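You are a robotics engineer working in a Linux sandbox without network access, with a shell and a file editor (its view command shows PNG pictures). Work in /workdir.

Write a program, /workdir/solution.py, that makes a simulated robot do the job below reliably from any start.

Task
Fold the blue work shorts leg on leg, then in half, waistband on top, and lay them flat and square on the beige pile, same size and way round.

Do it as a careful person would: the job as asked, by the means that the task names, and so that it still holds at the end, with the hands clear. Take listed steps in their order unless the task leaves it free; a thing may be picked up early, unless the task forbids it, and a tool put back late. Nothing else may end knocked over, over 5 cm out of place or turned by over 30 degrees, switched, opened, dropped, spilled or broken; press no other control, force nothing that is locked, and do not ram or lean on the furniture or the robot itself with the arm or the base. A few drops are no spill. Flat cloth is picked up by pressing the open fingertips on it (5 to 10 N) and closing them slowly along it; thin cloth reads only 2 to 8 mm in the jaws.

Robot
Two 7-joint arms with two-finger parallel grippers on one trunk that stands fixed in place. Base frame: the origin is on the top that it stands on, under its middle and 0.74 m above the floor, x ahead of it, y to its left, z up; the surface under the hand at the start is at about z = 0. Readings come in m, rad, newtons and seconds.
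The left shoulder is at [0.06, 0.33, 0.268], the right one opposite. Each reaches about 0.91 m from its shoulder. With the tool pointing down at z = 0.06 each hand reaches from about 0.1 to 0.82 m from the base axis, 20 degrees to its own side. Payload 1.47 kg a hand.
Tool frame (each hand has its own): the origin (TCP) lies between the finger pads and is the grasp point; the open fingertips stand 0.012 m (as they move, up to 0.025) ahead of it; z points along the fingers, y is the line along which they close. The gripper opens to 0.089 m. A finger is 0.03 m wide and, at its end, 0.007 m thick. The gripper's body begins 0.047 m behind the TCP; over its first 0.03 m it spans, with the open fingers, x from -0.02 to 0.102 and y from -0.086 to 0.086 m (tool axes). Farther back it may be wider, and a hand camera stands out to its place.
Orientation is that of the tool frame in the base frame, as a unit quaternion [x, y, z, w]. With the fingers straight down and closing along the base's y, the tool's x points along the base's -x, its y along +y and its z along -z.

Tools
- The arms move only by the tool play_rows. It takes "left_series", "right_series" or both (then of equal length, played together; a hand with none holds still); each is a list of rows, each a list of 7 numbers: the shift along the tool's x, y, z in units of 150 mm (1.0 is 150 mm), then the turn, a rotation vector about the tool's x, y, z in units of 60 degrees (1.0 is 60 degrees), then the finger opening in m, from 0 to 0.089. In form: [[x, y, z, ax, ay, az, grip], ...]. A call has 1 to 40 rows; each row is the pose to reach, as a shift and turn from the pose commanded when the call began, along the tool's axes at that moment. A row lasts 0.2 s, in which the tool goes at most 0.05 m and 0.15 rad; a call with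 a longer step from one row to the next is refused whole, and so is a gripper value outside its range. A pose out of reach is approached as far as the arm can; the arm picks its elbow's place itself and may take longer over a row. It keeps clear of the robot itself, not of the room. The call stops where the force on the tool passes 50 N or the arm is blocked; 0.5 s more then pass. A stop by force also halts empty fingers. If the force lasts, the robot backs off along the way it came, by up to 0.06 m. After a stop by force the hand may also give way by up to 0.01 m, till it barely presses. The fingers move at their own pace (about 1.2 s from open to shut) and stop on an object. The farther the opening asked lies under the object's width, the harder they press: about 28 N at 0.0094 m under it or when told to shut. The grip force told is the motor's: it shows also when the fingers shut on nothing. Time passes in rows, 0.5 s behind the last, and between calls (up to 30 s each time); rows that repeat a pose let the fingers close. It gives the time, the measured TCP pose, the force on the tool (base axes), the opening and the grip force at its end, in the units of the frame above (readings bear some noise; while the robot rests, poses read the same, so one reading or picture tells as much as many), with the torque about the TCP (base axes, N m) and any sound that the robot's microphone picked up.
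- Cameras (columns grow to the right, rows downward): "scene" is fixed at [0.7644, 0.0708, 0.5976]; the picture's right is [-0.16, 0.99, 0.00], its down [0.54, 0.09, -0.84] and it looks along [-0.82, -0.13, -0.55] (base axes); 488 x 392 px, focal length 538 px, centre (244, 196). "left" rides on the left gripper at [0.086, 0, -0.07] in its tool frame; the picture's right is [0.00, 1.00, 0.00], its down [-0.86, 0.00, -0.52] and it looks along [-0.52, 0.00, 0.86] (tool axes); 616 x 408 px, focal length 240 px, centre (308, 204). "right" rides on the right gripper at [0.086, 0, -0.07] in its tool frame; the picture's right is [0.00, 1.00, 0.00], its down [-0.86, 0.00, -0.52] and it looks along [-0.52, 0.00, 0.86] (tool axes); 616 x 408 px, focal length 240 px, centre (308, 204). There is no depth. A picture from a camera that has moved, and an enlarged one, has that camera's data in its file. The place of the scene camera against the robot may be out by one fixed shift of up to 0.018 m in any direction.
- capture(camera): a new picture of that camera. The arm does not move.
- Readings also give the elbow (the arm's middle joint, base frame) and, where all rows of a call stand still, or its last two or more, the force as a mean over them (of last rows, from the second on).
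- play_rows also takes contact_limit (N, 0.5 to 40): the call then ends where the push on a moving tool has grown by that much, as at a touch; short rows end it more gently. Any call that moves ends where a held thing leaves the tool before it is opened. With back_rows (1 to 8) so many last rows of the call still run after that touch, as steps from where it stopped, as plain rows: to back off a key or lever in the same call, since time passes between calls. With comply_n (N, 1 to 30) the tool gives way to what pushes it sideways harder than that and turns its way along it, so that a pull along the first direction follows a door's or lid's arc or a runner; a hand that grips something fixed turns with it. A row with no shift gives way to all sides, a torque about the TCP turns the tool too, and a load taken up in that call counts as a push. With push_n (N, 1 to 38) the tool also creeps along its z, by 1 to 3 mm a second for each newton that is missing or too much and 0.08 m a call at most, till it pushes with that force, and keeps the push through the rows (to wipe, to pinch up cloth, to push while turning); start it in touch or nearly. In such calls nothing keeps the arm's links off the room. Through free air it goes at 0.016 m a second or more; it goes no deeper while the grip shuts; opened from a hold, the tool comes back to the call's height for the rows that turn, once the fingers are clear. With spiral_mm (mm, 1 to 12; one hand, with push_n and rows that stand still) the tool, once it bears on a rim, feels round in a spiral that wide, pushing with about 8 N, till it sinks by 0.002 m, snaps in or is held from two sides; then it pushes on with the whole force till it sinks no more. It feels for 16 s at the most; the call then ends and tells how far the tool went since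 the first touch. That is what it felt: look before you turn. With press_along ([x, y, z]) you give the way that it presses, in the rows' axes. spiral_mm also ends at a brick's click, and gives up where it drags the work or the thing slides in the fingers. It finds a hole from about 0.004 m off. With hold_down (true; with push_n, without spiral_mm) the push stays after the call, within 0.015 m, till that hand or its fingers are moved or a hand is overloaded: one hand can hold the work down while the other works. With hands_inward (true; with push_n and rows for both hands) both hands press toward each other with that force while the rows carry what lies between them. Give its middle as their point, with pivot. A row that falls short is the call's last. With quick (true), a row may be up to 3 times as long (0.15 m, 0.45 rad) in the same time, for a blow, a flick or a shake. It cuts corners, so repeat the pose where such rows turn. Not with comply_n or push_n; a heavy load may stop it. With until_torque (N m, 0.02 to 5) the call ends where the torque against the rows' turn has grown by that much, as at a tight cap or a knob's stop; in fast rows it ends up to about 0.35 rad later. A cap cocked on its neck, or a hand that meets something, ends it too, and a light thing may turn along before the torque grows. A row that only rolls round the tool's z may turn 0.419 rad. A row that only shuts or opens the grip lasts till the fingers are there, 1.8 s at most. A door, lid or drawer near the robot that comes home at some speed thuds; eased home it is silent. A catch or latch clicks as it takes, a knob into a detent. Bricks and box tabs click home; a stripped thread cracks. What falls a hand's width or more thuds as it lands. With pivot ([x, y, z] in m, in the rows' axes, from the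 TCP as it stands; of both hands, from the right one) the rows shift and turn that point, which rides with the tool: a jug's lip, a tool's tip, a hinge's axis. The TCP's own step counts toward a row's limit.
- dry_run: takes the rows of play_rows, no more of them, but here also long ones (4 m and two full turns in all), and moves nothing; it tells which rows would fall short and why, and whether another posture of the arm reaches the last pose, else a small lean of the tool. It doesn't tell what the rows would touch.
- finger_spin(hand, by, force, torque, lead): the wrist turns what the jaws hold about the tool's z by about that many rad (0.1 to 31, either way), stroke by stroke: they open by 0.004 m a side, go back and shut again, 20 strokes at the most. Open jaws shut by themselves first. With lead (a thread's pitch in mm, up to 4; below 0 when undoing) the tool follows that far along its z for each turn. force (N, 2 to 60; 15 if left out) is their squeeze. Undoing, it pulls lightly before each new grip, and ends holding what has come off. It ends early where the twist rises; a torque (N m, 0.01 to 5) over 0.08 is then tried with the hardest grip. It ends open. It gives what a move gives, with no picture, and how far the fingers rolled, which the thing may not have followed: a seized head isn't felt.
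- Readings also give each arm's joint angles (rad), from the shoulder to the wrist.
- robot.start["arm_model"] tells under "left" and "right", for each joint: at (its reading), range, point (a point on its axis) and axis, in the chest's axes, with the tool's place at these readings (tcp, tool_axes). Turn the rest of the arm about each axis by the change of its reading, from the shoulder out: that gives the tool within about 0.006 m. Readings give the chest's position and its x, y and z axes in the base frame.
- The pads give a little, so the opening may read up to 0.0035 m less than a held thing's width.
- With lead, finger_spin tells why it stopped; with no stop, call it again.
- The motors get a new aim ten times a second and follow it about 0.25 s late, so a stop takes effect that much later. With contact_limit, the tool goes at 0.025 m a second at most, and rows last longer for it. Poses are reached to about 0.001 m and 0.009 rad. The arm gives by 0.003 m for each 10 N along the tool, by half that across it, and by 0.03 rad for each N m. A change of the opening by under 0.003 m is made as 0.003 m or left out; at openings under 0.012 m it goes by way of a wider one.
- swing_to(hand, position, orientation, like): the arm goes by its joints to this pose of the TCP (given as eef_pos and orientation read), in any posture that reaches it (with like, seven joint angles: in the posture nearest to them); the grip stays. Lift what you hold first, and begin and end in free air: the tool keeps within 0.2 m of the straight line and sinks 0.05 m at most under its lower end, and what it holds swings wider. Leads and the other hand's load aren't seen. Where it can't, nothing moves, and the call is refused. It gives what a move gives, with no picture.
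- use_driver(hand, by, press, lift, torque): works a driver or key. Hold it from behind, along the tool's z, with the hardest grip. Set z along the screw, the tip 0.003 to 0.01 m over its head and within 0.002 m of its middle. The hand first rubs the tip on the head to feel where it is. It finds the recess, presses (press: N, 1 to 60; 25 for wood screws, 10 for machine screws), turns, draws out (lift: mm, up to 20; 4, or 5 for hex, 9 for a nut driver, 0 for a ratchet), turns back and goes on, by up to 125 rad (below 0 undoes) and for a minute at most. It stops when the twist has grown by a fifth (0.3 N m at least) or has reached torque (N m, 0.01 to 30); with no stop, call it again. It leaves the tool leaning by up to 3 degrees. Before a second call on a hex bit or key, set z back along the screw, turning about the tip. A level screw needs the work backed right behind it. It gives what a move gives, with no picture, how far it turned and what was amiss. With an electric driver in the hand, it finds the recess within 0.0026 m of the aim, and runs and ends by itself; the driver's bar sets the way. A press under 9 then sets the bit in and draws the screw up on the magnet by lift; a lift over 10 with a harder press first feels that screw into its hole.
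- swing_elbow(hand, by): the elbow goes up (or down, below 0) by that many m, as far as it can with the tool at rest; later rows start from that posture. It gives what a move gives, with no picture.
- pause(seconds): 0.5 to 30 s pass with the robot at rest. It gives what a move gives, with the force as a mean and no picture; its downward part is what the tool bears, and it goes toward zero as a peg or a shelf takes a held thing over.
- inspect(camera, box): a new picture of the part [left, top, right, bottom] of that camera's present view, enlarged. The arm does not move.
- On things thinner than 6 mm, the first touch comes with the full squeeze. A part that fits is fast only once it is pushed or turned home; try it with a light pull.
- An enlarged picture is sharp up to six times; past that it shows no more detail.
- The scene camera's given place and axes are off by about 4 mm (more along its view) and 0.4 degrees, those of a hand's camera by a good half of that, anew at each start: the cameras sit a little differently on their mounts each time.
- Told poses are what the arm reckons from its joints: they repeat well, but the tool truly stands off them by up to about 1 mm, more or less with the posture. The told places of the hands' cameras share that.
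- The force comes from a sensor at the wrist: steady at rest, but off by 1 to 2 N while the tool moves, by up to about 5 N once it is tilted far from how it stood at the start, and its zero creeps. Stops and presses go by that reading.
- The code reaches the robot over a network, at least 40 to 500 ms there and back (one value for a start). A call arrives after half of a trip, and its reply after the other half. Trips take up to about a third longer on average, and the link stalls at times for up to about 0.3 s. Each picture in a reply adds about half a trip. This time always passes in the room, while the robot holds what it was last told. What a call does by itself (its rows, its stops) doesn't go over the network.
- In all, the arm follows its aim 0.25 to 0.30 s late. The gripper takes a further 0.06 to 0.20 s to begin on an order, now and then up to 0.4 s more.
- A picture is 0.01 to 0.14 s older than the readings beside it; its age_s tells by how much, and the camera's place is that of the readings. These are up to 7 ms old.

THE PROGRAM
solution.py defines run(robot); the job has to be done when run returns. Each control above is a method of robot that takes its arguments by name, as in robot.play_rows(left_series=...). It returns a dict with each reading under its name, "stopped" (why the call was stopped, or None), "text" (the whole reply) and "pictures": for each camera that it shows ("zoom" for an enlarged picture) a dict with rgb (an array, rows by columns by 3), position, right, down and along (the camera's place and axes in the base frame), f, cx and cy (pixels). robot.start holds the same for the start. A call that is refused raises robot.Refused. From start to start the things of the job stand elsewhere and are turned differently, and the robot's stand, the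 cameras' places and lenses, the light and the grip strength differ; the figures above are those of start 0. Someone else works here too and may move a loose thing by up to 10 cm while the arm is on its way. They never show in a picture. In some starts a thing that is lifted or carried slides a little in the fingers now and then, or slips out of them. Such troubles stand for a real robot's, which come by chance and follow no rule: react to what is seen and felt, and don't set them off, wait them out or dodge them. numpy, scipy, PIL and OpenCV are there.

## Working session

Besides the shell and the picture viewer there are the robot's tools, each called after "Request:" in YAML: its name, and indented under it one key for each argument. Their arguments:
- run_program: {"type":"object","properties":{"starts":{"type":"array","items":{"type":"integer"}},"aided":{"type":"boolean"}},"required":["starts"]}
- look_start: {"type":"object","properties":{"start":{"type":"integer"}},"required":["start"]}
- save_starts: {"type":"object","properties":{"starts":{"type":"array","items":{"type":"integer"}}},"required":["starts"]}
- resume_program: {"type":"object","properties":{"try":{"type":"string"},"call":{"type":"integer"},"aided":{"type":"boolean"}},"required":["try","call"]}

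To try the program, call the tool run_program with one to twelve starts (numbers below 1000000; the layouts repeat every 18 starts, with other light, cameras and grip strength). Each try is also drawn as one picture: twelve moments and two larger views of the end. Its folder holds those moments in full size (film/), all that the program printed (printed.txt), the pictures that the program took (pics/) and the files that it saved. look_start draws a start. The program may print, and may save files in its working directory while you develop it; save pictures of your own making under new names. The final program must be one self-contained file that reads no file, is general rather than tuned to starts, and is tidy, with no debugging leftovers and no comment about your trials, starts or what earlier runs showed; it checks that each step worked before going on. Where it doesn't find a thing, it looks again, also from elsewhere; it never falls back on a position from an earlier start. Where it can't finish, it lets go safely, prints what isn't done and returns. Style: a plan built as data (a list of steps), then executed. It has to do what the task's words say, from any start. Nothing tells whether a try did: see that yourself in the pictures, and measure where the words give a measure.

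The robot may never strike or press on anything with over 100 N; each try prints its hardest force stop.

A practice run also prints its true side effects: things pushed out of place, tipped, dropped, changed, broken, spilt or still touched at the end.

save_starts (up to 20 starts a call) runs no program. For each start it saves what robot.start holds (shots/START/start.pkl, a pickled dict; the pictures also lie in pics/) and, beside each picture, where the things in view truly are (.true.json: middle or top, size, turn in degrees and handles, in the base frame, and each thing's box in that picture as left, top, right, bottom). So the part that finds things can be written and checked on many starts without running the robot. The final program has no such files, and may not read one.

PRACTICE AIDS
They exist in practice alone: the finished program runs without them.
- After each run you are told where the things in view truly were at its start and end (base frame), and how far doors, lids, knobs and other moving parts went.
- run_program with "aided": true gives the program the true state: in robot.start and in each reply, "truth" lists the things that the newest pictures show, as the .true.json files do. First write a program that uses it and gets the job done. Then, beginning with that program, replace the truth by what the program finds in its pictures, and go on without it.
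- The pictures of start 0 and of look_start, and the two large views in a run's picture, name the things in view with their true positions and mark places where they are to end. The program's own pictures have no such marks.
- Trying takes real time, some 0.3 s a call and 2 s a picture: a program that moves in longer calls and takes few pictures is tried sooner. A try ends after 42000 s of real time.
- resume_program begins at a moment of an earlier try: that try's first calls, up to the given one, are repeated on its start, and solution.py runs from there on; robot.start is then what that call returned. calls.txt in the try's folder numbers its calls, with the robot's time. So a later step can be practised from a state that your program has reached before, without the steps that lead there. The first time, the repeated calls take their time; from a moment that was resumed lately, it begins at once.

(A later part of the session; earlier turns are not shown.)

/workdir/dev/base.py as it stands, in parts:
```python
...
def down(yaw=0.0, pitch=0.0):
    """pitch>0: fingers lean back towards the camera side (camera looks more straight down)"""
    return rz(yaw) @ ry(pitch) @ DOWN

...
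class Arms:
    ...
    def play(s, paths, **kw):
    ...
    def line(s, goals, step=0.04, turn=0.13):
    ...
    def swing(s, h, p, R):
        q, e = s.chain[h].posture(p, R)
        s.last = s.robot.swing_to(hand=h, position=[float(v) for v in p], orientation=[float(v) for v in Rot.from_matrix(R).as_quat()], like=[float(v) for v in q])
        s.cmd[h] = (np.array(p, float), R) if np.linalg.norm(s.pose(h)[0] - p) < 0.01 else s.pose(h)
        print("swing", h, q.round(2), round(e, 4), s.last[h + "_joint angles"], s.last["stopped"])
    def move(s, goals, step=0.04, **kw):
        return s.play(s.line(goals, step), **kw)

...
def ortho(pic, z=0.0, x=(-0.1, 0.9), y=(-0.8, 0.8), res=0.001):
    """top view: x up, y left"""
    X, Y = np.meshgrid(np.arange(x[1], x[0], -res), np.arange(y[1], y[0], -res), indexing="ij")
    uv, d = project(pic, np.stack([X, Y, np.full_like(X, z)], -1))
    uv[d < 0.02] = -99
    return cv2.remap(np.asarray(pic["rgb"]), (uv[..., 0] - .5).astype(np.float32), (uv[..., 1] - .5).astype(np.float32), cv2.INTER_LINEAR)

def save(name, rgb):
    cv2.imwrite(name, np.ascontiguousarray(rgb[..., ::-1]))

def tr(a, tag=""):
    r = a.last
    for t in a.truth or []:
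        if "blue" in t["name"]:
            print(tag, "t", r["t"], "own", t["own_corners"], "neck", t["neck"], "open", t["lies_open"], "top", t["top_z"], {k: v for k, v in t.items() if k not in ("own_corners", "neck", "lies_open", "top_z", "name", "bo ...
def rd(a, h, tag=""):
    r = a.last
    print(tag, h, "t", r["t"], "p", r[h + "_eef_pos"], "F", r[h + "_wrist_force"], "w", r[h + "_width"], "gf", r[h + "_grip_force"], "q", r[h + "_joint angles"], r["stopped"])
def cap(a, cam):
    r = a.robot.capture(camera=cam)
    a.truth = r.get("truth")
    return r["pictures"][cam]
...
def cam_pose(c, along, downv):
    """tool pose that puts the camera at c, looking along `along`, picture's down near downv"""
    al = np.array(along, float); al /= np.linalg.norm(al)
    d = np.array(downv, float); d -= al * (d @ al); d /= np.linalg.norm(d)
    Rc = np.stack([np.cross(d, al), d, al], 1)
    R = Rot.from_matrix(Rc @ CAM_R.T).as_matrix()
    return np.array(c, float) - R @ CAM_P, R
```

View /tmp/m.png

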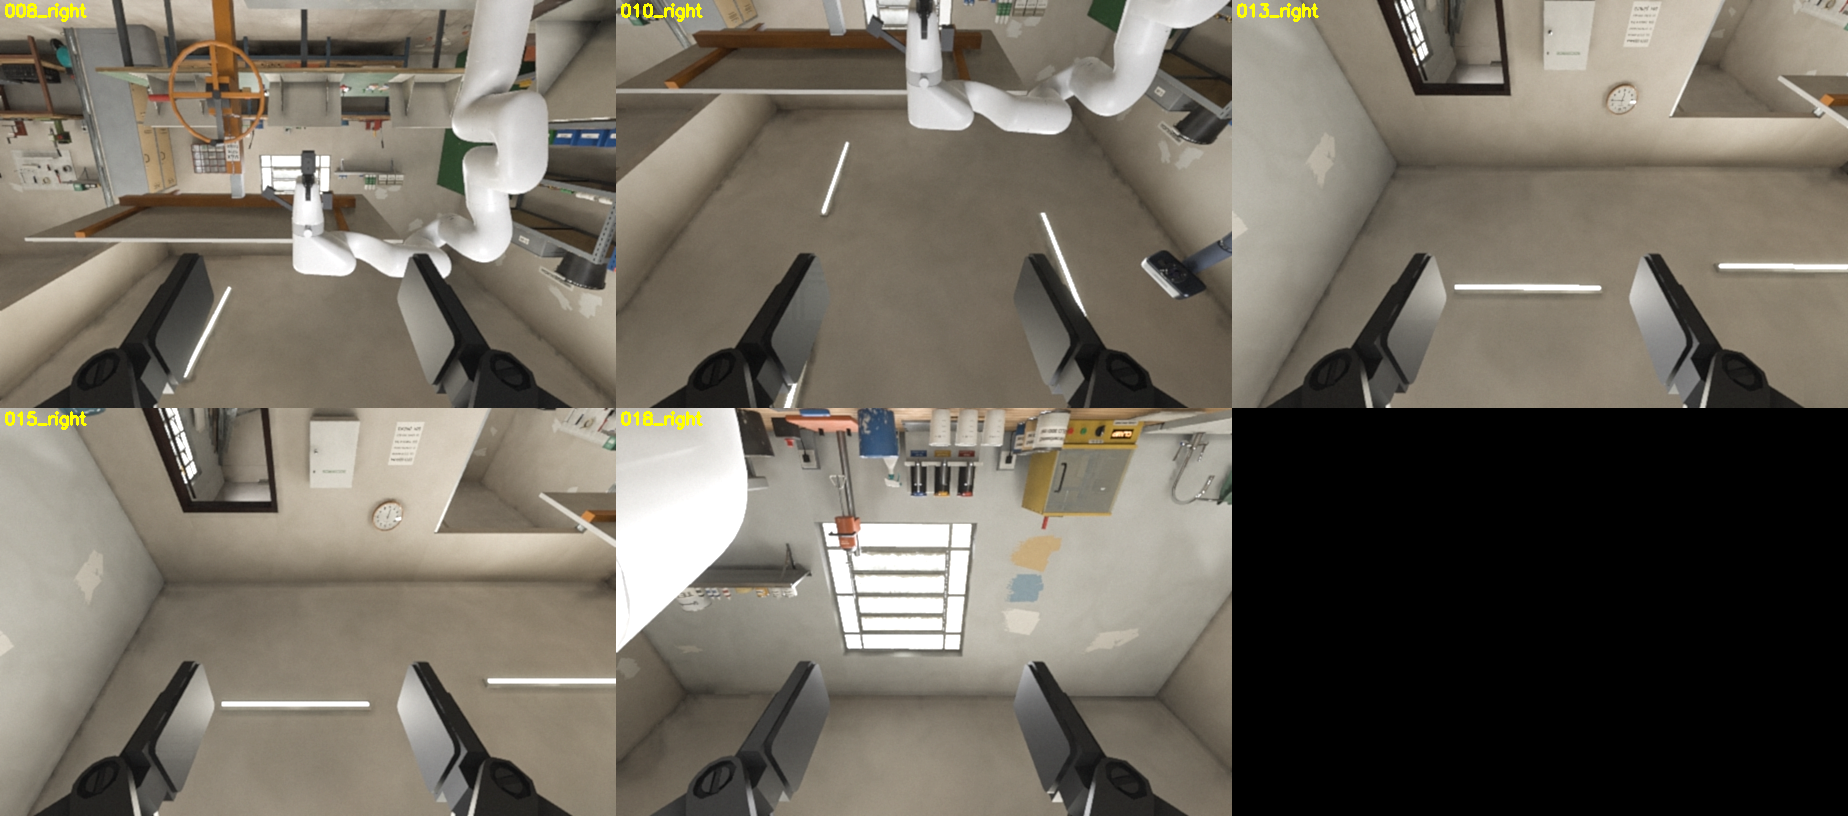

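```bash
cd /workdir && cat > solution.py <<'EOF'
import sys, os
sys.path.insert(0, "/workdir/dev")
from base import *
def run(robot):
    a = Arms(robot)
    print(time.ctime())
    a.swing("right", [0.36, -0.36, 0.3], down(math.pi))
    a.swing("left", [0.42, 0.12, 0.27], down(math.pi))
    a.move({"right": cam_pose([0.48, -0.2, 0.6], [-0.27, 0, -1], [-1, 0, 0])}); rd(a, "right")
    pics = [cap(a, "right")]
    a.move({"right": ([0.36, -0.36, 0.3], down(math.pi))})
    a.move({"left": cam_pose([0.48, 0.1, 0.6], [-0.27, 0, -1], [-1, 0, 0])}); rd(a, "left")
    pics.append(cap(a, "left"))
    pickle.dump(pics, open("pics.pkl", "wb"))
    print(time.ctime())
EOF
```

```text
(no output)
```

Request:
run_program:
  starts: [0,1,2,4,5,6,7,8,9,10,11,14]
  aided: true

```text
start 0: the program ran to its end; ended at 14 s after 7 calls; force stops 0; side effects: none; picture: runs/008_start0/film.png
truly, at the start (base frame, m): blue work shorts middle [0.244, -0.018, 0.027], its own corners (two of the hem, then the upper outer ends) [[0.284, -0.059, 0.002], [0.29, 0.065, 0.001], [0.288, 0.008, 0.013], [0.333, -0.027, 0.001]], the middle of its top edge [0.282, 0.12, 0.034], 24% lying open; folded beige work shorts middle [0.309, -0.406, 0.024], turned -91.0 degrees; folded beige work shorts middle [0.301, -0.406, 0.008], turned -94.0 degrees
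truly, at the end (base frame, m): blue work shorts middle [0.244, -0.018, 0.027], its own corners (two of the hem, then the upper outer ends) [[0.284, -0.059, 0.002], [0.29, 0.065, 0.001], [0.288, 0.008, 0.013], [0.333, -0.027, 0.001]], the middle of its top edge [0.282, 0.12, 0.034], 24% lying open; folded beige work shorts middle [0.309, -0.406, 0.024], turned -91.0 degrees; folded beige work shorts middle [0.301, -0.406, 0.008], turned -94.0 degrees
Mon Dec 28 03:48:05 2026
swing right [-0.1  -0.61 -0.    2.38 -0.    1.37 -0.1 ] 0.0002 [-0.093, -0.613, -0.007, 2.381, -0.003, 1.374, -0.093] None
swing left [ 0.53 -0.2   0.    2.13  0.    1.21  0.53] 0.0 [0.559, -0.197, -0.028, 2.131, -0.005, 1.211, 0.536] None
 right t 9.6 p [0.4164, -0.2002, 0.5092] F [0.2, -0.2, 0.0] w 0.0888 gf 0.1 q [-0.023, -0.424, 0.29, 1.689, 0.047, 1.59, 0.265] None
 left t 13.5 p [0.4173, 0.1001, 0.5086] F [0.1, 0.0, -0.7] w 0.0888 gf 0.0 q [0.553, -0.225, 0.096, 1.531, -0.147, 1.616, 0.627] None
Mon Dec 28 03:48:34 2026

start 1: the program ran to its end; ended at 14 s after 7 calls; force stops 0; side effects: none; picture: runs/008_start1/film.png
truly, at the start (base frame, m): blue work shorts middle [0.359, -0.054, 0.027], its own corners (two of the hem, then the upper outer ends) [[0.335, -0.002, 0.001], [0.289, -0.118, 0.001], [0.31, -0.064, 0.013], [0.279, -0.017, 0.001]], the middle of its top edge [0.278, -0.172, 0.034], 24% lying open; folded beige work shorts middle [0.38, 0.378, 0.024], turned 85.0 degrees; folded beige work shorts middle [0.388, 0.373, 0.008], turned 82.0 degrees
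truly, at the end (base frame, m): blue work shorts middle [0.359, -0.054, 0.027], its own corners (two of the hem, then the upper outer ends) [[0.335, -0.002, 0.001], [0.289, -0.118, 0.001], [0.31, -0.064, 0.013], [0.279, -0.017, 0.001]], the middle of its top edge [0.278, -0.172, 0.034], 24% lying open
Mon Dec 28 03:48:06 2026
swing right [-0.1  -0.61 -0.    2.38 -0.    1.37 -0.1 ] 0.0002 [-0.093, -0.611, -0.007, 2.381, -0.003, 1.375, -0.098] None
swing left [ 0.53 -0.2   0.    2.13  0.    1.21  0.53] 0.0 [0.452, -0.201, 0.07, 2.133, 0.016, 1.211, 0.511] None
 right t 9.6 p [0.4162, -0.1996, 0.5089] F [0.0, 0.1, -0.1] w 0.0889 gf 0.0 q [-0.024, -0.424, 0.293, 1.691, 0.045, 1.59, 0.271] None
 left t 13.7 p [0.4168, 0.1005, 0.5085] F [0.1, 0.4, -0.1] w 0.0889 gf 0.0 q [0.506, -0.229, 0.129, 1.534, -0.133, 1.613, 0.616] None
Mon Dec 28 03:48:34 2026

start 2: the program ran to its end; ended at 14 s after 7 calls; force stops 0; side effects: none; picture: runs/008_start2/film.png
truly, at the start (base frame, m): blue work shorts middle [0.183, -0.095, 0.027], its own corners (two of the hem, then the upper outer ends) [[0.177, -0.037, 0.002], [0.096, -0.132, 0.001], [0.133, -0.088, 0.013], [0.119, -0.033, 0.001]], the middle of its top edge [0.069, -0.18, 0.033], 24% lying open; folded beige work shorts middle [0.482, 0.339, 0.024], turned 63.0 degrees; folded beige work shorts middle [0.484, 0.324, 0.008], turned 61.0 degrees
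truly, at the end (base frame, m): blue work shorts middle [0.183, -0.095, 0.027], its own corners (two of the hem, then the upper outer ends) [[0.177, -0.037, 0.002], [0.096, -0.132, 0.001], [0.133, -0.088, 0.013], [0.119, -0.033, 0.001]], the middle of its top edge [0.069, -0.18, 0.033], 24% lying open
Mon Dec 28 03:48:06 2026
swing right [-0.1  -0.61 -0.    2.38 -0.    1.37 -0.1 ] 0.0002 [-0.086, -0.614, -0.012, 2.381, -0.005, 1.375, -0.093] None
swing left [ 0.53 -0.2   0.    2.13  0.    1.21  0.53] 0.0 [0.489, -0.199, 0.037, 2.131, 0.007, 1.211, 0.525] None
 right t 9.9 p [0.4166, -0.1997, 0.5088] F [0.5, 0.3, -0.5] w 0.0888 gf 0.0 q [-0.016, -0.422, 0.288, 1.691, 0.044, 1.588, 0.271] None
 left t 14.1 p [0.4162, 0.1, 0.5087] F [0.1, -0.2, 0.7] w 0.0888 gf 0.1 q [0.483, -0.23, 0.15, 1.534, -0.129, 1.613, 0.614] None
Mon Dec 28 03:48:34 2026

start 4: the program ran to its end; ended at 14 s after 7 calls; force stops 0; side effects: none; picture: runs/008_start4/film.png
truly, at the start (base frame, m): blue work shorts middle [0.351, -0.213, 0.027], its own corners (two of the hem, then the upper outer ends) [[0.311, -0.172, 0.002], [0.306, -0.296, 0.001], [0.307, -0.239, 0.013], [0.262, -0.204, 0.001]], the middle of its top edge [0.314, -0.351, 0.034], 24% lying open; folded beige work shorts middle [0.349, 0.238, 0.024], turned 78.0 degrees; folded beige work shorts middle [0.351, 0.228, 0.008], turned 75.0 degrees
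truly, at the end (base frame, m): blue work shorts middle [0.351, -0.213, 0.027], its own corners (two of the hem, then the upper outer ends) [[0.311, -0.172, 0.002], [0.306, -0.296, 0.001], [0.307, -0.239, 0.013], [0.262, -0.204, 0.001]], the middle of its top edge [0.314, -0.351, 0.034], 24% lying open
Mon Dec 28 03:47:41 2026
swing right [-0.1  -0.61 -0.    2.38 -0.    1.37 -0.1 ] 0.0002 [-0.112, -0.614, 0.009, 2.382, 0.003, 1.374, -0.106] None
swing left [ 0.53 -0.2   0.    2.13  0.    1.21  0.53] 0.0 [0.499, -0.204, 0.028, 2.136, 0.003, 1.206, 0.527] None
 right t 10.0 p [0.4172, -0.2, 0.5087] F [0.3, -0.1, 0.0] w 0.0887 gf 0.1 q [-0.045, -0.424, 0.304, 1.691, 0.056, 1.588, 0.262] None
 left t 14.2 p [0.4168, 0.1001, 0.5084] F [0.0, -1.1, -0.9] w 0.0887 gf 0.0 q [0.494, -0.229, 0.141, 1.534, -0.133, 1.613, 0.616] None
Mon Dec 28 03:48:16 2026

start 5: the program ran to its end; ended at 15 s after 7 calls; force stops 0; side effects: none; picture: runs/008_start5/film.png
truly, at the start (base frame, m): blue work shorts middle [0.255, -0.176, 0.027], its own corners (two of the hem, then the upper outer ends) [[0.216, -0.134, 0.002], [0.207, -0.258, 0.001], [0.21, -0.2, 0.013], [0.166, -0.165, 0.001]], the middle of its top edge [0.214, -0.313, 0.033], 24% lying open; folded beige work shorts middle [0.359, 0.24, 0.024], turned 100.0 degrees; folded beige work shorts middle [0.365, 0.236, 0.008], turned 98.0 degrees
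truly, at the end (base frame, m): blue work shorts middle [0.255, -0.176, 0.027], its own corners (two of the hem, then the upper outer ends) [[0.216, -0.134, 0.002], [0.207, -0.258, 0.001], [0.21, -0.2, 0.013], [0.166, -0.165, 0.001]], the middle of its top edge [0.214, -0.313, 0.033], 24% lying open
Mon Dec 28 03:48:10 2026
swing right [-0.1  -0.61 -0.    2.38 -0.    1.37 -0.1 ] 0.0002 [-0.108, -0.616, 0.007, 2.382, 0.0, 1.372, -0.105] None
swing left [ 0.53 -0.2   0.    2.13  0.    1.21  0.53] 0.0 [0.499, -0.202, 0.026, 2.136, 0.005, 1.206, 0.522] None
 right t 10.1 p [0.4163, -0.1997, 0.5087] F [-0.1, 0.4, -0.5] w 0.0888 gf 0.0 q [-0.042, -0.424, 0.304, 1.689, 0.052, 1.59, 0.262] None
 left t 14.5 p [0.4163, 0.1001, 0.5088] F [0.2, -0.2, -0.1] w 0.0888 gf 0.0 q [0.494, -0.232, 0.141, 1.536, -0.129, 1.611, 0.613] None
Mon Dec 28 03:48:40 2026

start 6: the program ran to its end; ended at 14 s after 7 calls; force stops 0; side effects: none; picture: runs/008_start6/film.png
truly, at the start (base frame, m): blue work shorts middle [0.318, -0.282, 0.027], its own corners (two of the hem, then the upper outer ends) [[0.27, -0.25, 0.001], [0.291, -0.372, 0.001], [0.281, -0.315, 0.013], [0.23, -0.291, 0.001]], the middle of its top edge [0.31, -0.424, 0.034], 24% lying open; folded beige work shorts middle [0.357, 0.121, 0.024], turned 109.0 degrees; folded beige work shorts middle [0.368, 0.112, 0.008], turned 106.0 degrees
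truly, at the end (base frame, m): blue work shorts middle [0.318, -0.282, 0.027], its own corners (two of the hem, then the upper outer ends) [[0.27, -0.25, 0.001], [0.291, -0.372, 0.001], [0.281, -0.315, 0.013], [0.23, -0.291, 0.001]], the middle of its top edge [0.31, -0.424, 0.034], 24% lying open
Mon Dec 28 03:48:03 2026
swing right [-0.1  -0.61 -0.    2.38 -0.    1.37 -0.1 ] 0.0002 [-0.098, -0.611, -0.002, 2.381, -0.002, 1.375, -0.101] None
swing left [ 0.53 -0.2   0.    2.13  0.    1.21  0.53] 0.0 [0.517, -0.202, 0.012, 2.136, 0.002, 1.206, 0.529] None
 right t 10.0 p [0.4166, -0.1994, 0.5095] F [0.3, -0.2, 0.3] w 0.0888 gf 0.1 q [-0.031, -0.424, 0.295, 1.688, 0.052, 1.59, 0.265] None
 left t 14.2 p [0.4166, 0.1002, 0.5083] F [-0.1, -0.1, -0.7] w 0.0888 gf 0.0 q [0.51, -0.229, 0.127, 1.534, -0.134, 1.613, 0.616] None
Mon Dec 28 03:48:33 2026

start 7: the program ran to its end; ended at 13 s after 7 calls; force stops 0; side effects: none; picture: runs/008_start7/film.png
truly, at the start (base frame, m): blue work shorts middle [0.257, -0.231, 0.027], its own corners (two of the hem, then the upper outer ends) [[0.221, -0.186, 0.001], [0.205, -0.31, 0.001], [0.212, -0.252, 0.013], [0.17, -0.214, 0.001]], the middle of its top edge [0.208, -0.365, 0.033], 24% lying open; folded beige work shorts middle [0.32, 0.16, 0.024], turned 105.0 degrees; folded beige work shorts middle [0.328, 0.153, 0.008], turned 102.0 degrees
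truly, at the end (base frame, m): blue work shorts middle [0.257, -0.231, 0.027], its own corners (two of the hem, then the upper outer ends) [[0.221, -0.186, 0.001], [0.205, -0.31, 0.001], [0.212, -0.252, 0.013], [0.17, -0.214, 0.001]], the middle of its top edge [0.208, -0.365, 0.033], 24% lying open; folded beige work shorts middle [0.32, 0.16, 0.024], turned 105.0 degrees; folded beige work shorts middle [0.328, 0.153, 0.008], turned 102.0 degrees
Mon Dec 28 03:47:42 2026
swing right [-0.1  -0.61 -0.    2.38 -0.    1.37 -0.1 ] 0.0002 [-0.094, -0.616, -0.003, 2.382, -0.003, 1.374, -0.096] None
swing left [ 0.53 -0.2   0.    2.13  0.    1.21  0.53] 0.0 [0.44, -0.157, 0.108, 2.08, 0.014, 1.236, 0.269] stopped (left hand): the arm was blocked (forearm on something outside); the commanded pose is now the measured one
 right t 9.7 p [0.4165, -0.1999, 0.5091] F [-1.0, -0.3, 0.4] w 0.089 gf 0.1 q [-0.028, -0.421, 0.295, 1.686, 0.045, 1.593, 0.271] None
stopped: stopped in row 2 (left hand): the arm was blocked (forearm on something outside); the commanded pose is now the measured one
 left t 12.8 p [0.4205, 0.1055, 0.2721] F [0.0, 0.1, 0.0] w 0.089 gf 0.1 q [0.44, -0.159, 0.112, 2.079, 0.014, 1.243, 0.272] stopped in row 2 (left hand): the arm was blocked (forearm on something outside); the commanded pose is now the measured one
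Mon Dec 28 03:48:12 2026

start 8: the program ran to its end; ended at 15 s after 7 calls; force stops 0; side effects: none; picture: runs/008_start8/film.png
truly, at the start (base frame, m): blue work shorts middle [0.331, -0.289, 0.027], its own corners (two of the hem, then the upper outer ends) [[0.288, -0.25, 0.002], [0.293, -0.375, 0.001], [0.29, -0.317, 0.013], [0.242, -0.287, 0.001]], the middle of its top edge [0.305, -0.429, 0.034], 24% lying open; folded beige work shorts middle [0.308, 0.163, 0.024], turned 83.0 degrees; folded beige work shorts middle [0.315, 0.155, 0.008], turned 81.0 degrees
truly, at the end (base frame, m): blue work shorts middle [0.331, -0.289, 0.027], its own corners (two of the hem, then the upper outer ends) [[0.288, -0.25, 0.002], [0.293, -0.375, 0.001], [0.29, -0.317, 0.013], [0.242, -0.287, 0.001]], the middle of its top edge [0.305, -0.429, 0.034], 24% lying open
Mon Dec 28 03:47:41 2026
swing right [-0.1  -0.61 -0.    2.38 -0.    1.37 -0.1 ] 0.0002 [-0.094, -0.616, -0.007, 2.384, -0.002, 1.37, -0.101] None
swing left [ 0.53 -0.2   0.    2.13  0.    1.21  0.53] 0.0 [0.506, -0.202, 0.021, 2.135, 0.002, 1.208, 0.522] None
 right t 10.1 p [0.4168, -0.1995, 0.5092] F [-0.1, 0.1, 0.0] w 0.0888 gf 0.2 q [-0.028, -0.419, 0.295, 1.686, 0.049, 1.593, 0.265] None
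 left t 14.8 p [0.417, 0.1002, 0.5094] F [0.2, 0.2, 0.0] w 0.0888 gf 0.1 q [0.501, -0.23, 0.134, 1.534, -0.133, 1.609, 0.614] None
Mon Dec 28 03:48:18 2026

start 9: the program ran to its end; ended at 17 s after 7 calls; force stops 0; side effects: none; picture: runs/008_start9/film.png
truly, at the start (base frame, m): blue work shorts middle [0.316, -0.31, 0.027], its own corners (two of the hem, then the upper outer ends) [[0.29, -0.259, 0.002], [0.248, -0.376, 0.001], [0.267, -0.321, 0.013], [0.235, -0.275, 0.001]], the middle of its top edge [0.239, -0.43, 0.034], 24% lying open; folded beige work shorts middle [0.324, 0.163, 0.024], turned 106.0 degrees; folded beige work shorts middle [0.333, 0.155, 0.008], turned 104.0 degrees
truly, at the end (base frame, m): blue work shorts middle [0.316, -0.31, 0.027], its own corners (two of the hem, then the upper outer ends) [[0.29, -0.259, 0.002], [0.248, -0.376, 0.001], [0.267, -0.321, 0.013], [0.235, -0.275, 0.001]], the middle of its top edge [0.239, -0.43, 0.034], 24% lying open
Mon Dec 28 03:47:41 2026
swing right [-0.1  -0.61 -0.    2.38 -0.    1.37 -0.1 ] 0.0002 [-0.096, -0.614, 0.0, 2.382, -0.003, 1.374, -0.099] None
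swing left [ 0.53 -0.2   0.    2.13  0.    1.21  0.53] 0.0 [0.438, -0.202, 0.084, 2.133, 0.017, 1.211, 0.513] None
 right t 10.8 p [0.4168, -0.1996, 0.509] F [-0.2, 0.2, 0.0] w 0.0889 gf 0.0 q [-0.03, -0.426, 0.295, 1.693, 0.051, 1.585, 0.267] None
 left t 16.0 p [0.4166, 0.1004, 0.5092] F [0.0, -0.1, 0.2] w 0.0889 gf 0.0 q [0.499, -0.234, 0.136, 1.539, -0.134, 1.607, 0.614] None
Mon Dec 28 03:48:19 2026

start 10: the program ran to its end; ended at 14 s after 7 calls; force stops 0; side effects: none; picture: runs/008_start10/film.png
truly, at the start (base frame, m): blue work shorts middle [0.273, -0.159, 0.027], its own corners (two of the hem, then the upper outer ends) [[0.243, -0.109, 0.002], [0.21, -0.229, 0.001], [0.225, -0.174, 0.013], [0.188, -0.13, 0.001]], the middle of its top edge [0.206, -0.284, 0.034], 24% lying open; folded beige work shorts middle [0.354, 0.248, 0.024], turned 74.0 degrees; folded beige work shorts middle [0.352, 0.236, 0.008], turned 71.0 degrees
truly, at the end (base frame, m): blue work shorts middle [0.273, -0.159, 0.027], its own corners (two of the hem, then the upper outer ends) [[0.243, -0.109, 0.002], [0.21, -0.229, 0.001], [0.225, -0.174, 0.013], [0.188, -0.13, 0.001]], the middle of its top edge [0.206, -0.284, 0.034], 24% lying open
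Mon Dec 28 03:47:42 2026
swing right [-0.1  -0.61 -0.    2.38 -0.    1.37 -0.1 ] 0.0002 [-0.101, -0.616, 0.002, 2.382, -0.002, 1.372, -0.098] None
swing left [ 0.53 -0.2   0.    2.13  0.    1.21  0.53] 0.0 [0.435, -0.197, 0.086, 2.131, 0.017, 1.211, 0.511] None
 right t 9.6 p [0.4172, -0.1992, 0.509] F [0.0, 0.6, -0.1] w 0.0887 gf 0.0 q [-0.035, -0.421, 0.298, 1.686, 0.052, 1.592, 0.267] None
 left t 13.9 p [0.4167, 0.1001, 0.5082] F [0.4, 0.0, -0.1] w 0.0887 gf 0.1 q [0.508, -0.229, 0.131, 1.536, -0.136, 1.613, 0.616] None
Mon Dec 28 03:48:15 2026

start 11: the program ran to its end; ended at 15 s after 7 calls; force stops 0; side effects: none; picture: runs/008_start11/film.png
truly, at the start (base frame, m): blue work shorts middle [0.266, -0.339, 0.027], its own corners (two of the hem, then the upper outer ends) [[0.24, -0.287, 0.001], [0.199, -0.405, 0.001], [0.217, -0.35, 0.013], [0.184, -0.304, 0.001]], the middle of its top edge [0.191, -0.459, 0.034], 24% lying open; folded beige work shorts middle [0.311, 0.192, 0.024], turned 93.0 degrees; folded beige work shorts middle [0.319, 0.193, 0.008], turned 90.0 degrees
truly, at the end (base frame, m): blue work shorts middle [0.266, -0.339, 0.027], its own corners (two of the hem, then the upper outer ends) [[0.24, -0.287, 0.001], [0.199, -0.405, 0.001], [0.217, -0.35, 0.013], [0.184, -0.304, 0.001]], the middle of its top edge [0.191, -0.459, 0.034], 24% lying open; folded beige work shorts middle [0.311, 0.192, 0.024], turned 93.0 degrees; folded beige work shorts middle [0.319, 0.193, 0.008], turned 90.0 degrees
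Mon Dec 28 03:48:07 2026
swing right [-0.1  -0.61 -0.    2.38 -0.    1.37 -0.1 ] 0.0002 [-0.084, -0.613, -0.012, 2.381, -0.007, 1.374, -0.093] None
swing left [ 0.53 -0.2   0.    2.13  0.    1.21  0.53] 0.0 [0.433, -0.154, 0.112, 2.072, 0.014, 1.225, 0.187] stopped (left hand): the arm was blocked (forearm on something outside); the commanded pose is now the measured one
 right t 10.2 p [0.4165, -0.1997, 0.5086] F [0.9, 0.7, 0.1] w 0.0888 gf 0.1 q [-0.016, -0.422, 0.286, 1.691, 0.045, 1.59, 0.271] None
stopped: stopped in row 2 (left hand): the arm was blocked (forearm on something outside); the commanded pose is now the measured one
 left t 14.5 p [0.4252, 0.1035, 0.2774] F [0.2, -0.3, 0.1] w 0.0888 gf 0.0 q [0.435, -0.154, 0.117, 2.061, 0.01, 1.243, 0.204] stopped in row 2 (left hand): the arm was blocked (forearm on something outside); the commanded pose is now the measured one
Mon Dec 28 03:48:39 2026

start 14: the program ran to its end; ended at 15 s after 7 calls; force stops 0; side effects: none; picture: runs/008_start14/film.png
truly, at the start (base frame, m): blue work shorts middle [0.182, -0.078, 0.027], its own corners (two of the hem, then the upper outer ends) [[0.175, -0.02, 0.002], [0.095, -0.116, 0.001], [0.132, -0.071, 0.013], [0.117, -0.017, 0.001]], the middle of its top edge [0.068, -0.164, 0.033], 24% lying open; folded beige work shorts middle [0.507, 0.339, 0.024], turned 40.0 degrees; folded beige work shorts middle [0.509, 0.33, 0.008], turned 38.0 degrees
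truly, at the end (base frame, m): blue work shorts middle [0.182, -0.078, 0.027], its own corners (two of the hem, then the upper outer ends) [[0.175, -0.02, 0.002], [0.095, -0.116, 0.001], [0.132, -0.071, 0.013], [0.117, -0.017, 0.001]], the middle of its top edge [0.068, -0.164, 0.033], 24% lying open
Mon Dec 28 03:47:41 2026
swing right [-0.1  -0.61 -0.    2.38 -0.    1.37 -0.1 ] 0.0002 [-0.094, -0.614, -0.003, 2.382, -0.002, 1.372, -0.094] None
swing left [ 0.53 -0.2   0.    2.13  0.    1.21  0.53] 0.0 [0.436, -0.201, 0.084, 2.133, 0.017, 1.211, 0.513] None
 right t 9.7 p [0.4168, -0.1993, 0.5095] F [0.1, -0.1, 0.0] w 0.0888 gf 0.0 q [-0.026, -0.422, 0.295, 1.686, 0.047, 1.59, 0.269] None
 left t 14.2 p [0.4169, 0.1005, 0.5083] F [0.0, -0.3, -0.1] w 0.0888 gf 0.0 q [0.503, -0.23, 0.133, 1.538, -0.133, 1.609, 0.614] None
Mon Dec 28 03:48:14 2026
```

```bash
cd /workdir && python3 - <<'EOF'
import sys; sys.path.insert(0,'dev')
from base import *
ims=[]
for i in [0,1,2,4,5,6,7,8,9,10,11,14]:
    ps=pickle.load(open(f'runs/008_start{i}/pics.pkl','rb'))
    o=[ortho(p,x=(-0.3,0.95),y=(-0.85,0.85),res=0.0035) for p in ps]
    m=o[0].copy(); w=m.shape[1]
    if i not in (7,11): m[:,:w//2]=o[1][:,:w//2]
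    m=np.clip(m*1.3,0,255).astype('uint8')
    for x in np.arange(-0.2,0.9,0.2): cv2.line(m,(0,int((0.95-x)/.0035)),(w,int((0.95-x)/.0035)),(255,255,0) if abs(x)<.01 else (90,90,90),1)
    for y in np.arange(-0.8,0.9,0.2): cv2.line(m,(int((0.85-y)/.0035),0),(int((0.85-y)/.0035),999),(255,255,0) if abs(y)<.01 else (90,90,90),1)
    cv2.putText(m,str(i),(5,25),0,0.9,(255,0,0),2); ims.append(m)
save('/tmp/m.png',np.vstack([np.hstack(ims[k:k+4]) for k in (0,4,8)]))
EOF
```

```text
(no output)
```

View /tmp/m.png

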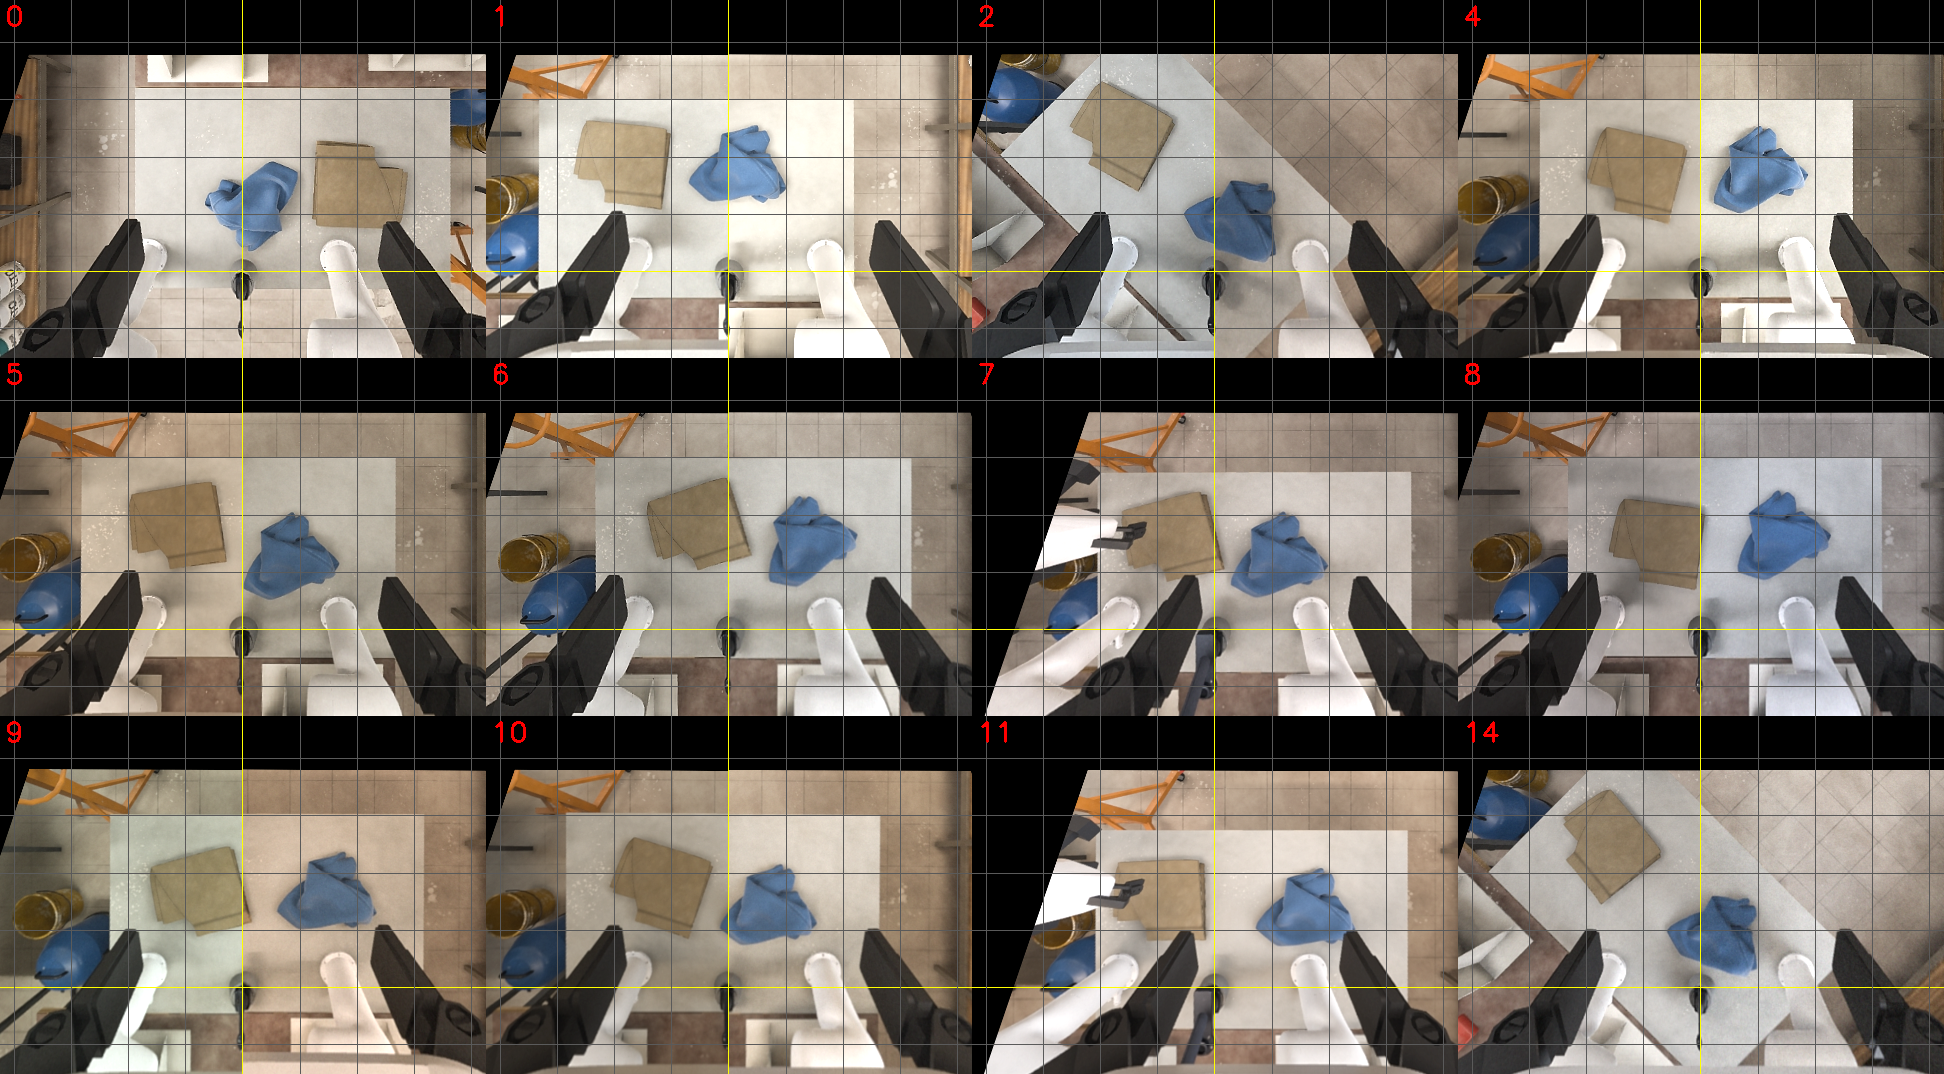

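```bash
cd /workdir && mkdir -p dev/cmd && cat > dev/live.py <<'EOF'
"""Practice harness: executes experiment steps from dev/cmd/<start>/*.py in one try."""
import sys, os, glob, select, traceback, time
sys.path.insert(0, "/workdir/dev")
def run(robot):
    start = os.getcwd().split("start")[-1]
    d = f"/workdir/dev/cmd/{start}"
    os.makedirs(d, exist_ok=True)
    log = open("live.txt", "a", buffering=1)
    out = sys.stdout
    sys.stdout = log
    ns = {"robot": robot, "START": int(start.split("_")[0])}
    idle = time.time()
    while time.time() - idle < float(open("/workdir/dev/idle").read()):
        fs = sorted(glob.glob(d + "/*.py"))
        if not fs:
            select.select([], [], [], 2.0)
            continue
        src = open(fs[0]).read(); os.remove(fs[0])
        if src.strip() == "quit": break
        t0 = time.time()
        open("busy", "w").close()
        print("=====", os.path.basename(fs[0]))
        try:
            exec(compile(src, fs[0], "exec"), ns)
        except Exception:
            traceback.print_exc(file=log)
        print("===== done in %.0f s" % (time.time() - t0))
        os.remove("busy")
        idle = time.time()
    sys.stdout = out
EOF
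echo 700 > dev/idle
cat > dev/send <<'EOF'
#!/bin/bash
# usage: send "3 4 5" < code
t=$(mktemp); cat > $t; n=$(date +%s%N)
for s in $1; do mkdir -p /workdir/dev/cmd/$s; cp $t /workdir/dev/cmd/$s/.tmp; mv /workdir/dev/cmd/$s/.tmp /workdir/dev/cmd/$s/$n.py; done
EOF
cat > dev/waitall <<'EOF'
#!/bin/bash
sleep 3
while ls /workdir/dev/cmd/*/*.py >/dev/null 2>&1 || ls /workdir/runs/$1*/busy >/dev/null 2>&1; do sleep 3; done
EOF
chmod +x dev/send dev/waitall
cat > dev/prim.py <<'EOF'
def blue(a):
    return [t for t in a.truth or [] if "blue" in t["name"]][0]
NPIC = globals().get("NPIC", [0])
def snap(a, cam, tag=""):
    p = cap(a, cam); NPIC[0] += 1
    n = f"s{NPIC[0]:03d}_{cam}_{tag}"
    save(n + ".png", p["rgb"]); pickle.dump(dict(p, truth=a.truth, last={k: v for k, v in a.last.items() if k not in ("pictures", "text")}), open(n + ".pkl", "wb"))
    return p
def tool(z, x):
    """tool orientation with fingers along z and the camera side towards x"""
    z = np.array(z, float); z /= np.linalg.norm(z)
    x = np.array(x, float); x -= z * (x @ z); x /= np.linalg.norm(x)
    return np.stack([x, np.cross(z, x), z], 1)
def grip(a, h, g):
    p, R = a.cmd[h]
    a.play({h: [(p, R, g)]})
def pinch(a, h, xy, R, w=0.06, force=6, z0=0.03, n=4):
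    a.grip[h] = w
    a.move({h: ([*xy, 0.12], R)})
    a.move({h: ([*xy, z0], R)}, step=0.03)
    p, R = a.cmd[h]
    a.play({h: [(p, R, w)] * 3 + [(p, R, g) for g in np.linspace(w, 0, n + 1)[1:]]}, push_n=force); rd(a, h, "pinch")
EOF
cp dev/live.py solution.py
dev/send "1 3 4 5 10 16" <<'EOF'
exec(open("/workdir/dev/base.py").read()); exec(open("/workdir/dev/prim.py").read())
a = Arms(robot)
b = blue(a)
a.swing("right", [0.38, -0.3, 0.3], down(math.pi))
a.swing("left", [0.45, 0.03, 0.3], down(math.pi - 0.6))
c = np.array(b["centre"][:2])
xy = {1: c, 3: np.array(b["neck"][:2]) * 0.9 + 0.1 * c, 4: np.array(b["corners"][0][:2]) * 0.85 + 0.15 * c, 5: np.array(b["corners"][1][:2]) * 0.8 + 0.2 * c, 10: c, 16: np.array(b["corners"][2][:2]) * 0.8 + 0.2 * c}[START]
print(b, xy)
a.move({"left": ([0.5, 0.15, 0.25], down(math.pi - 0.6))})
t0 = time.time()
pinch(a, "right", xy, down(math.pi), w=0.06, z0=0.06 if START == 10 else 0.03); print(time.time() - t0)
a.move({"right": ([0.38, -0.2, 0.35], down(math.pi))}); rd(a, "right")
a.move({"right": ([0.42, -0.2, 0.75], tool([1, 0.3, -0.6], [0, 0, 1])), "left": cam_pose([0.42, 0.25, 0.38], [0, -1, 0], [0, 0, 1])}); rd(a, "right"); rd(a, "left"); print(time.time() - t0)
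snap(a, "left"); tr(a); snap(a, "scene"); snap(a, "right")
EOF
```

```text
(no output)
```

Request:
run_program:
  starts: [1,3,4,5,10,16]
  aided: true

```text
start 1: the program ran to its end; ended at 25 s after 11 calls; force stops 0; side effects: crew shorts is still touched; picture: runs/009_start1/film.png
truly, at the start (base frame, m): blue work shorts middle [0.359, -0.054, 0.027], its own corners (two of the hem, then the upper outer ends) [[0.335, -0.002, 0.001], [0.289, -0.118, 0.001], [0.31, -0.064, 0.013], [0.279, -0.017, 0.001]], the middle of its top edge [0.278, -0.172, 0.034], 24% lying open; folded beige work shorts middle [0.38, 0.378, 0.024], turned 85.0 degrees; folded beige work shorts middle [0.388, 0.373, 0.008], turned 82.0 degrees
truly, at the end (base frame, m): blue work shorts middle [0.457, -0.187, 0.583], its own corners (two of the hem, then the upper outer ends) [[0.41, -0.144, 0.392], [0.444, -0.15, 0.331], [0.412, -0.189, 0.683], [0.369, -0.185, 0.554]], the middle of its top edge [0.445, -0.273, 0.61], 11% lying open

start 3: the program ran to its end; ended at 21 s after 11 calls; force stops 0; side effects: crew shorts is still touched; picture: runs/009_start3/film.png
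truly, at the start (base frame, m): blue work shorts middle [0.342, -0.21, 0.027], its own corners (two of the hem, then the upper outer ends) [[0.296, -0.174, 0.002], [0.308, -0.298, 0.001], [0.302, -0.241, 0.013], [0.253, -0.213, 0.001]], the middle of its top edge [0.323, -0.351, 0.034], 24% lying open; folded beige work shorts middle [0.342, 0.203, 0.024], turned 98.0 degrees; folded beige work shorts middle [0.349, 0.2, 0.008], turned 96.0 degrees
truly, at the end (base frame, m): blue work shorts middle [0.455, -0.189, 0.461], its own corners (two of the hem, then the upper outer ends) [[0.42, -0.216, 0.164], [0.362, -0.183, 0.351], [0.45, -0.23, 0.535], [0.385, -0.172, 0.48]], the middle of its top edge [0.423, -0.203, 0.63], 10% lying open; folded beige work shorts middle [0.342, 0.203, 0.024], turned 98.0 degrees; folded beige work shorts middle [0.349, 0.2, 0.008], turned 96.0 degrees

start 4: the program ran to its end; ended at 23 s after 11 calls; force stops 0; side effects: crew shorts is still touched; picture: runs/009_start4/film.png
truly, at the start (base frame, m): blue work shorts middle [0.351, -0.213, 0.027], its own corners (two of the hem, then the upper outer ends) [[0.311, -0.172, 0.002], [0.306, -0.296, 0.001], [0.307, -0.239, 0.013], [0.262, -0.204, 0.001]], the middle of its top edge [0.314, -0.351, 0.034], 24% lying open; folded beige work shorts middle [0.349, 0.238, 0.024], turned 78.0 degrees; folded beige work shorts middle [0.351, 0.228, 0.008], turned 75.0 degrees
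truly, at the end (base frame, m): blue work shorts middle [0.415, -0.193, 0.496], its own corners (two of the hem, then the upper outer ends) [[0.47, -0.172, 0.527], [0.498, -0.181, 0.501], [0.333, -0.227, 0.282], [0.418, -0.205, 0.283]], the middle of its top edge [0.424, -0.078, 0.324], 11% lying open; folded beige work shorts middle [0.349, 0.238, 0.024], turned 78.0 degrees; folded beige work shorts middle [0.351, 0.228, 0.008], turned 75.0 degrees

start 5: the program ran to its end; ended at 28 s after 11 calls; force stops 0; side effects: crew shorts is still touched; picture: runs/009_start5/film.png
truly, at the start (base frame, m): blue work shorts middle [0.255, -0.176, 0.027], its own corners (two of the hem, then the upper outer ends) [[0.216, -0.134, 0.002], [0.207, -0.258, 0.001], [0.21, -0.2, 0.013], [0.166, -0.165, 0.001]], the middle of its top edge [0.214, -0.313, 0.033], 24% lying open; folded beige work shorts middle [0.359, 0.24, 0.024], turned 100.0 degrees; folded beige work shorts middle [0.365, 0.236, 0.008], turned 98.0 degrees
truly, at the end (base frame, m): blue work shorts middle [0.467, -0.197, 0.522], its own corners (two of the hem, then the upper outer ends) [[0.429, -0.142, 0.644], [0.479, -0.129, 0.238], [0.449, -0.257, 0.305], [0.421, -0.181, 0.513]], the middle of its top edge [0.413, -0.164, 0.457], 10% lying open; folded beige work shorts middle [0.359, 0.24, 0.024], turned 100.0 degrees; folded beige work shorts middle [0.365, 0.236, 0.008], turned 98.0 degrees

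start 10: the program ran to its end; ended at 27 s after 11 calls; force stops 0; side effects: crew shorts is still touched; picture: runs/009_start10/film.png
truly, at the start (base frame, m): blue work shorts middle [0.273, -0.159, 0.027], its own corners (two of the hem, then the upper outer ends) [[0.243, -0.109, 0.002], [0.21, -0.229, 0.001], [0.225, -0.174, 0.013], [0.188, -0.13, 0.001]], the middle of its top edge [0.206, -0.284, 0.034], 24% lying open; folded beige work shorts middle [0.354, 0.248, 0.024], turned 74.0 degrees; folded beige work shorts middle [0.352, 0.236, 0.008], turned 71.0 degrees
truly, at the end (base frame, m): blue work shorts middle [0.459, -0.188, 0.59], its own corners (two of the hem, then the upper outer ends) [[0.44, -0.176, 0.39], [0.457, -0.212, 0.342], [0.423, -0.159, 0.685], [0.393, -0.168, 0.555]], the middle of its top edge [0.448, -0.279, 0.616], 12% lying open; folded beige work shorts middle [0.354, 0.248, 0.024], turned 74.0 degrees; folded beige work shorts middle [0.352, 0.236, 0.008], turned 71.0 degrees

start 16: the program ran to its end; ended at 26 s after 11 calls; force stops 0; side effects: crew shorts is still touched; picture: runs/009_start16/film.png
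truly, at the start (base frame, m): blue work shorts middle [0.286, -0.116, 0.027], its own corners (two of the hem, then the upper outer ends) [[0.238, -0.085, 0.002], [0.261, -0.207, 0.001], [0.249, -0.15, 0.013], [0.198, -0.127, 0.001]], the middle of its top edge [0.281, -0.258, 0.033], 24% lying open; folded beige work shorts middle [0.375, 0.363, 0.024], turned 80.0 degrees; folded beige work shorts middle [0.379, 0.354, 0.008], turned 78.0 degrees
truly, at the end (base frame, m): blue work shorts middle [0.471, -0.18, 0.53], its own corners (two of the hem, then the upper outer ends) [[0.438, -0.241, 0.478], [0.42, -0.139, 0.224], [0.512, -0.235, 0.38], [0.437, -0.192, 0.679]], the middle of its top edge [0.474, -0.281, 0.563], 11% lying open; folded beige work shorts middle [0.375, 0.363, 0.024], turned 80.0 degrees
```

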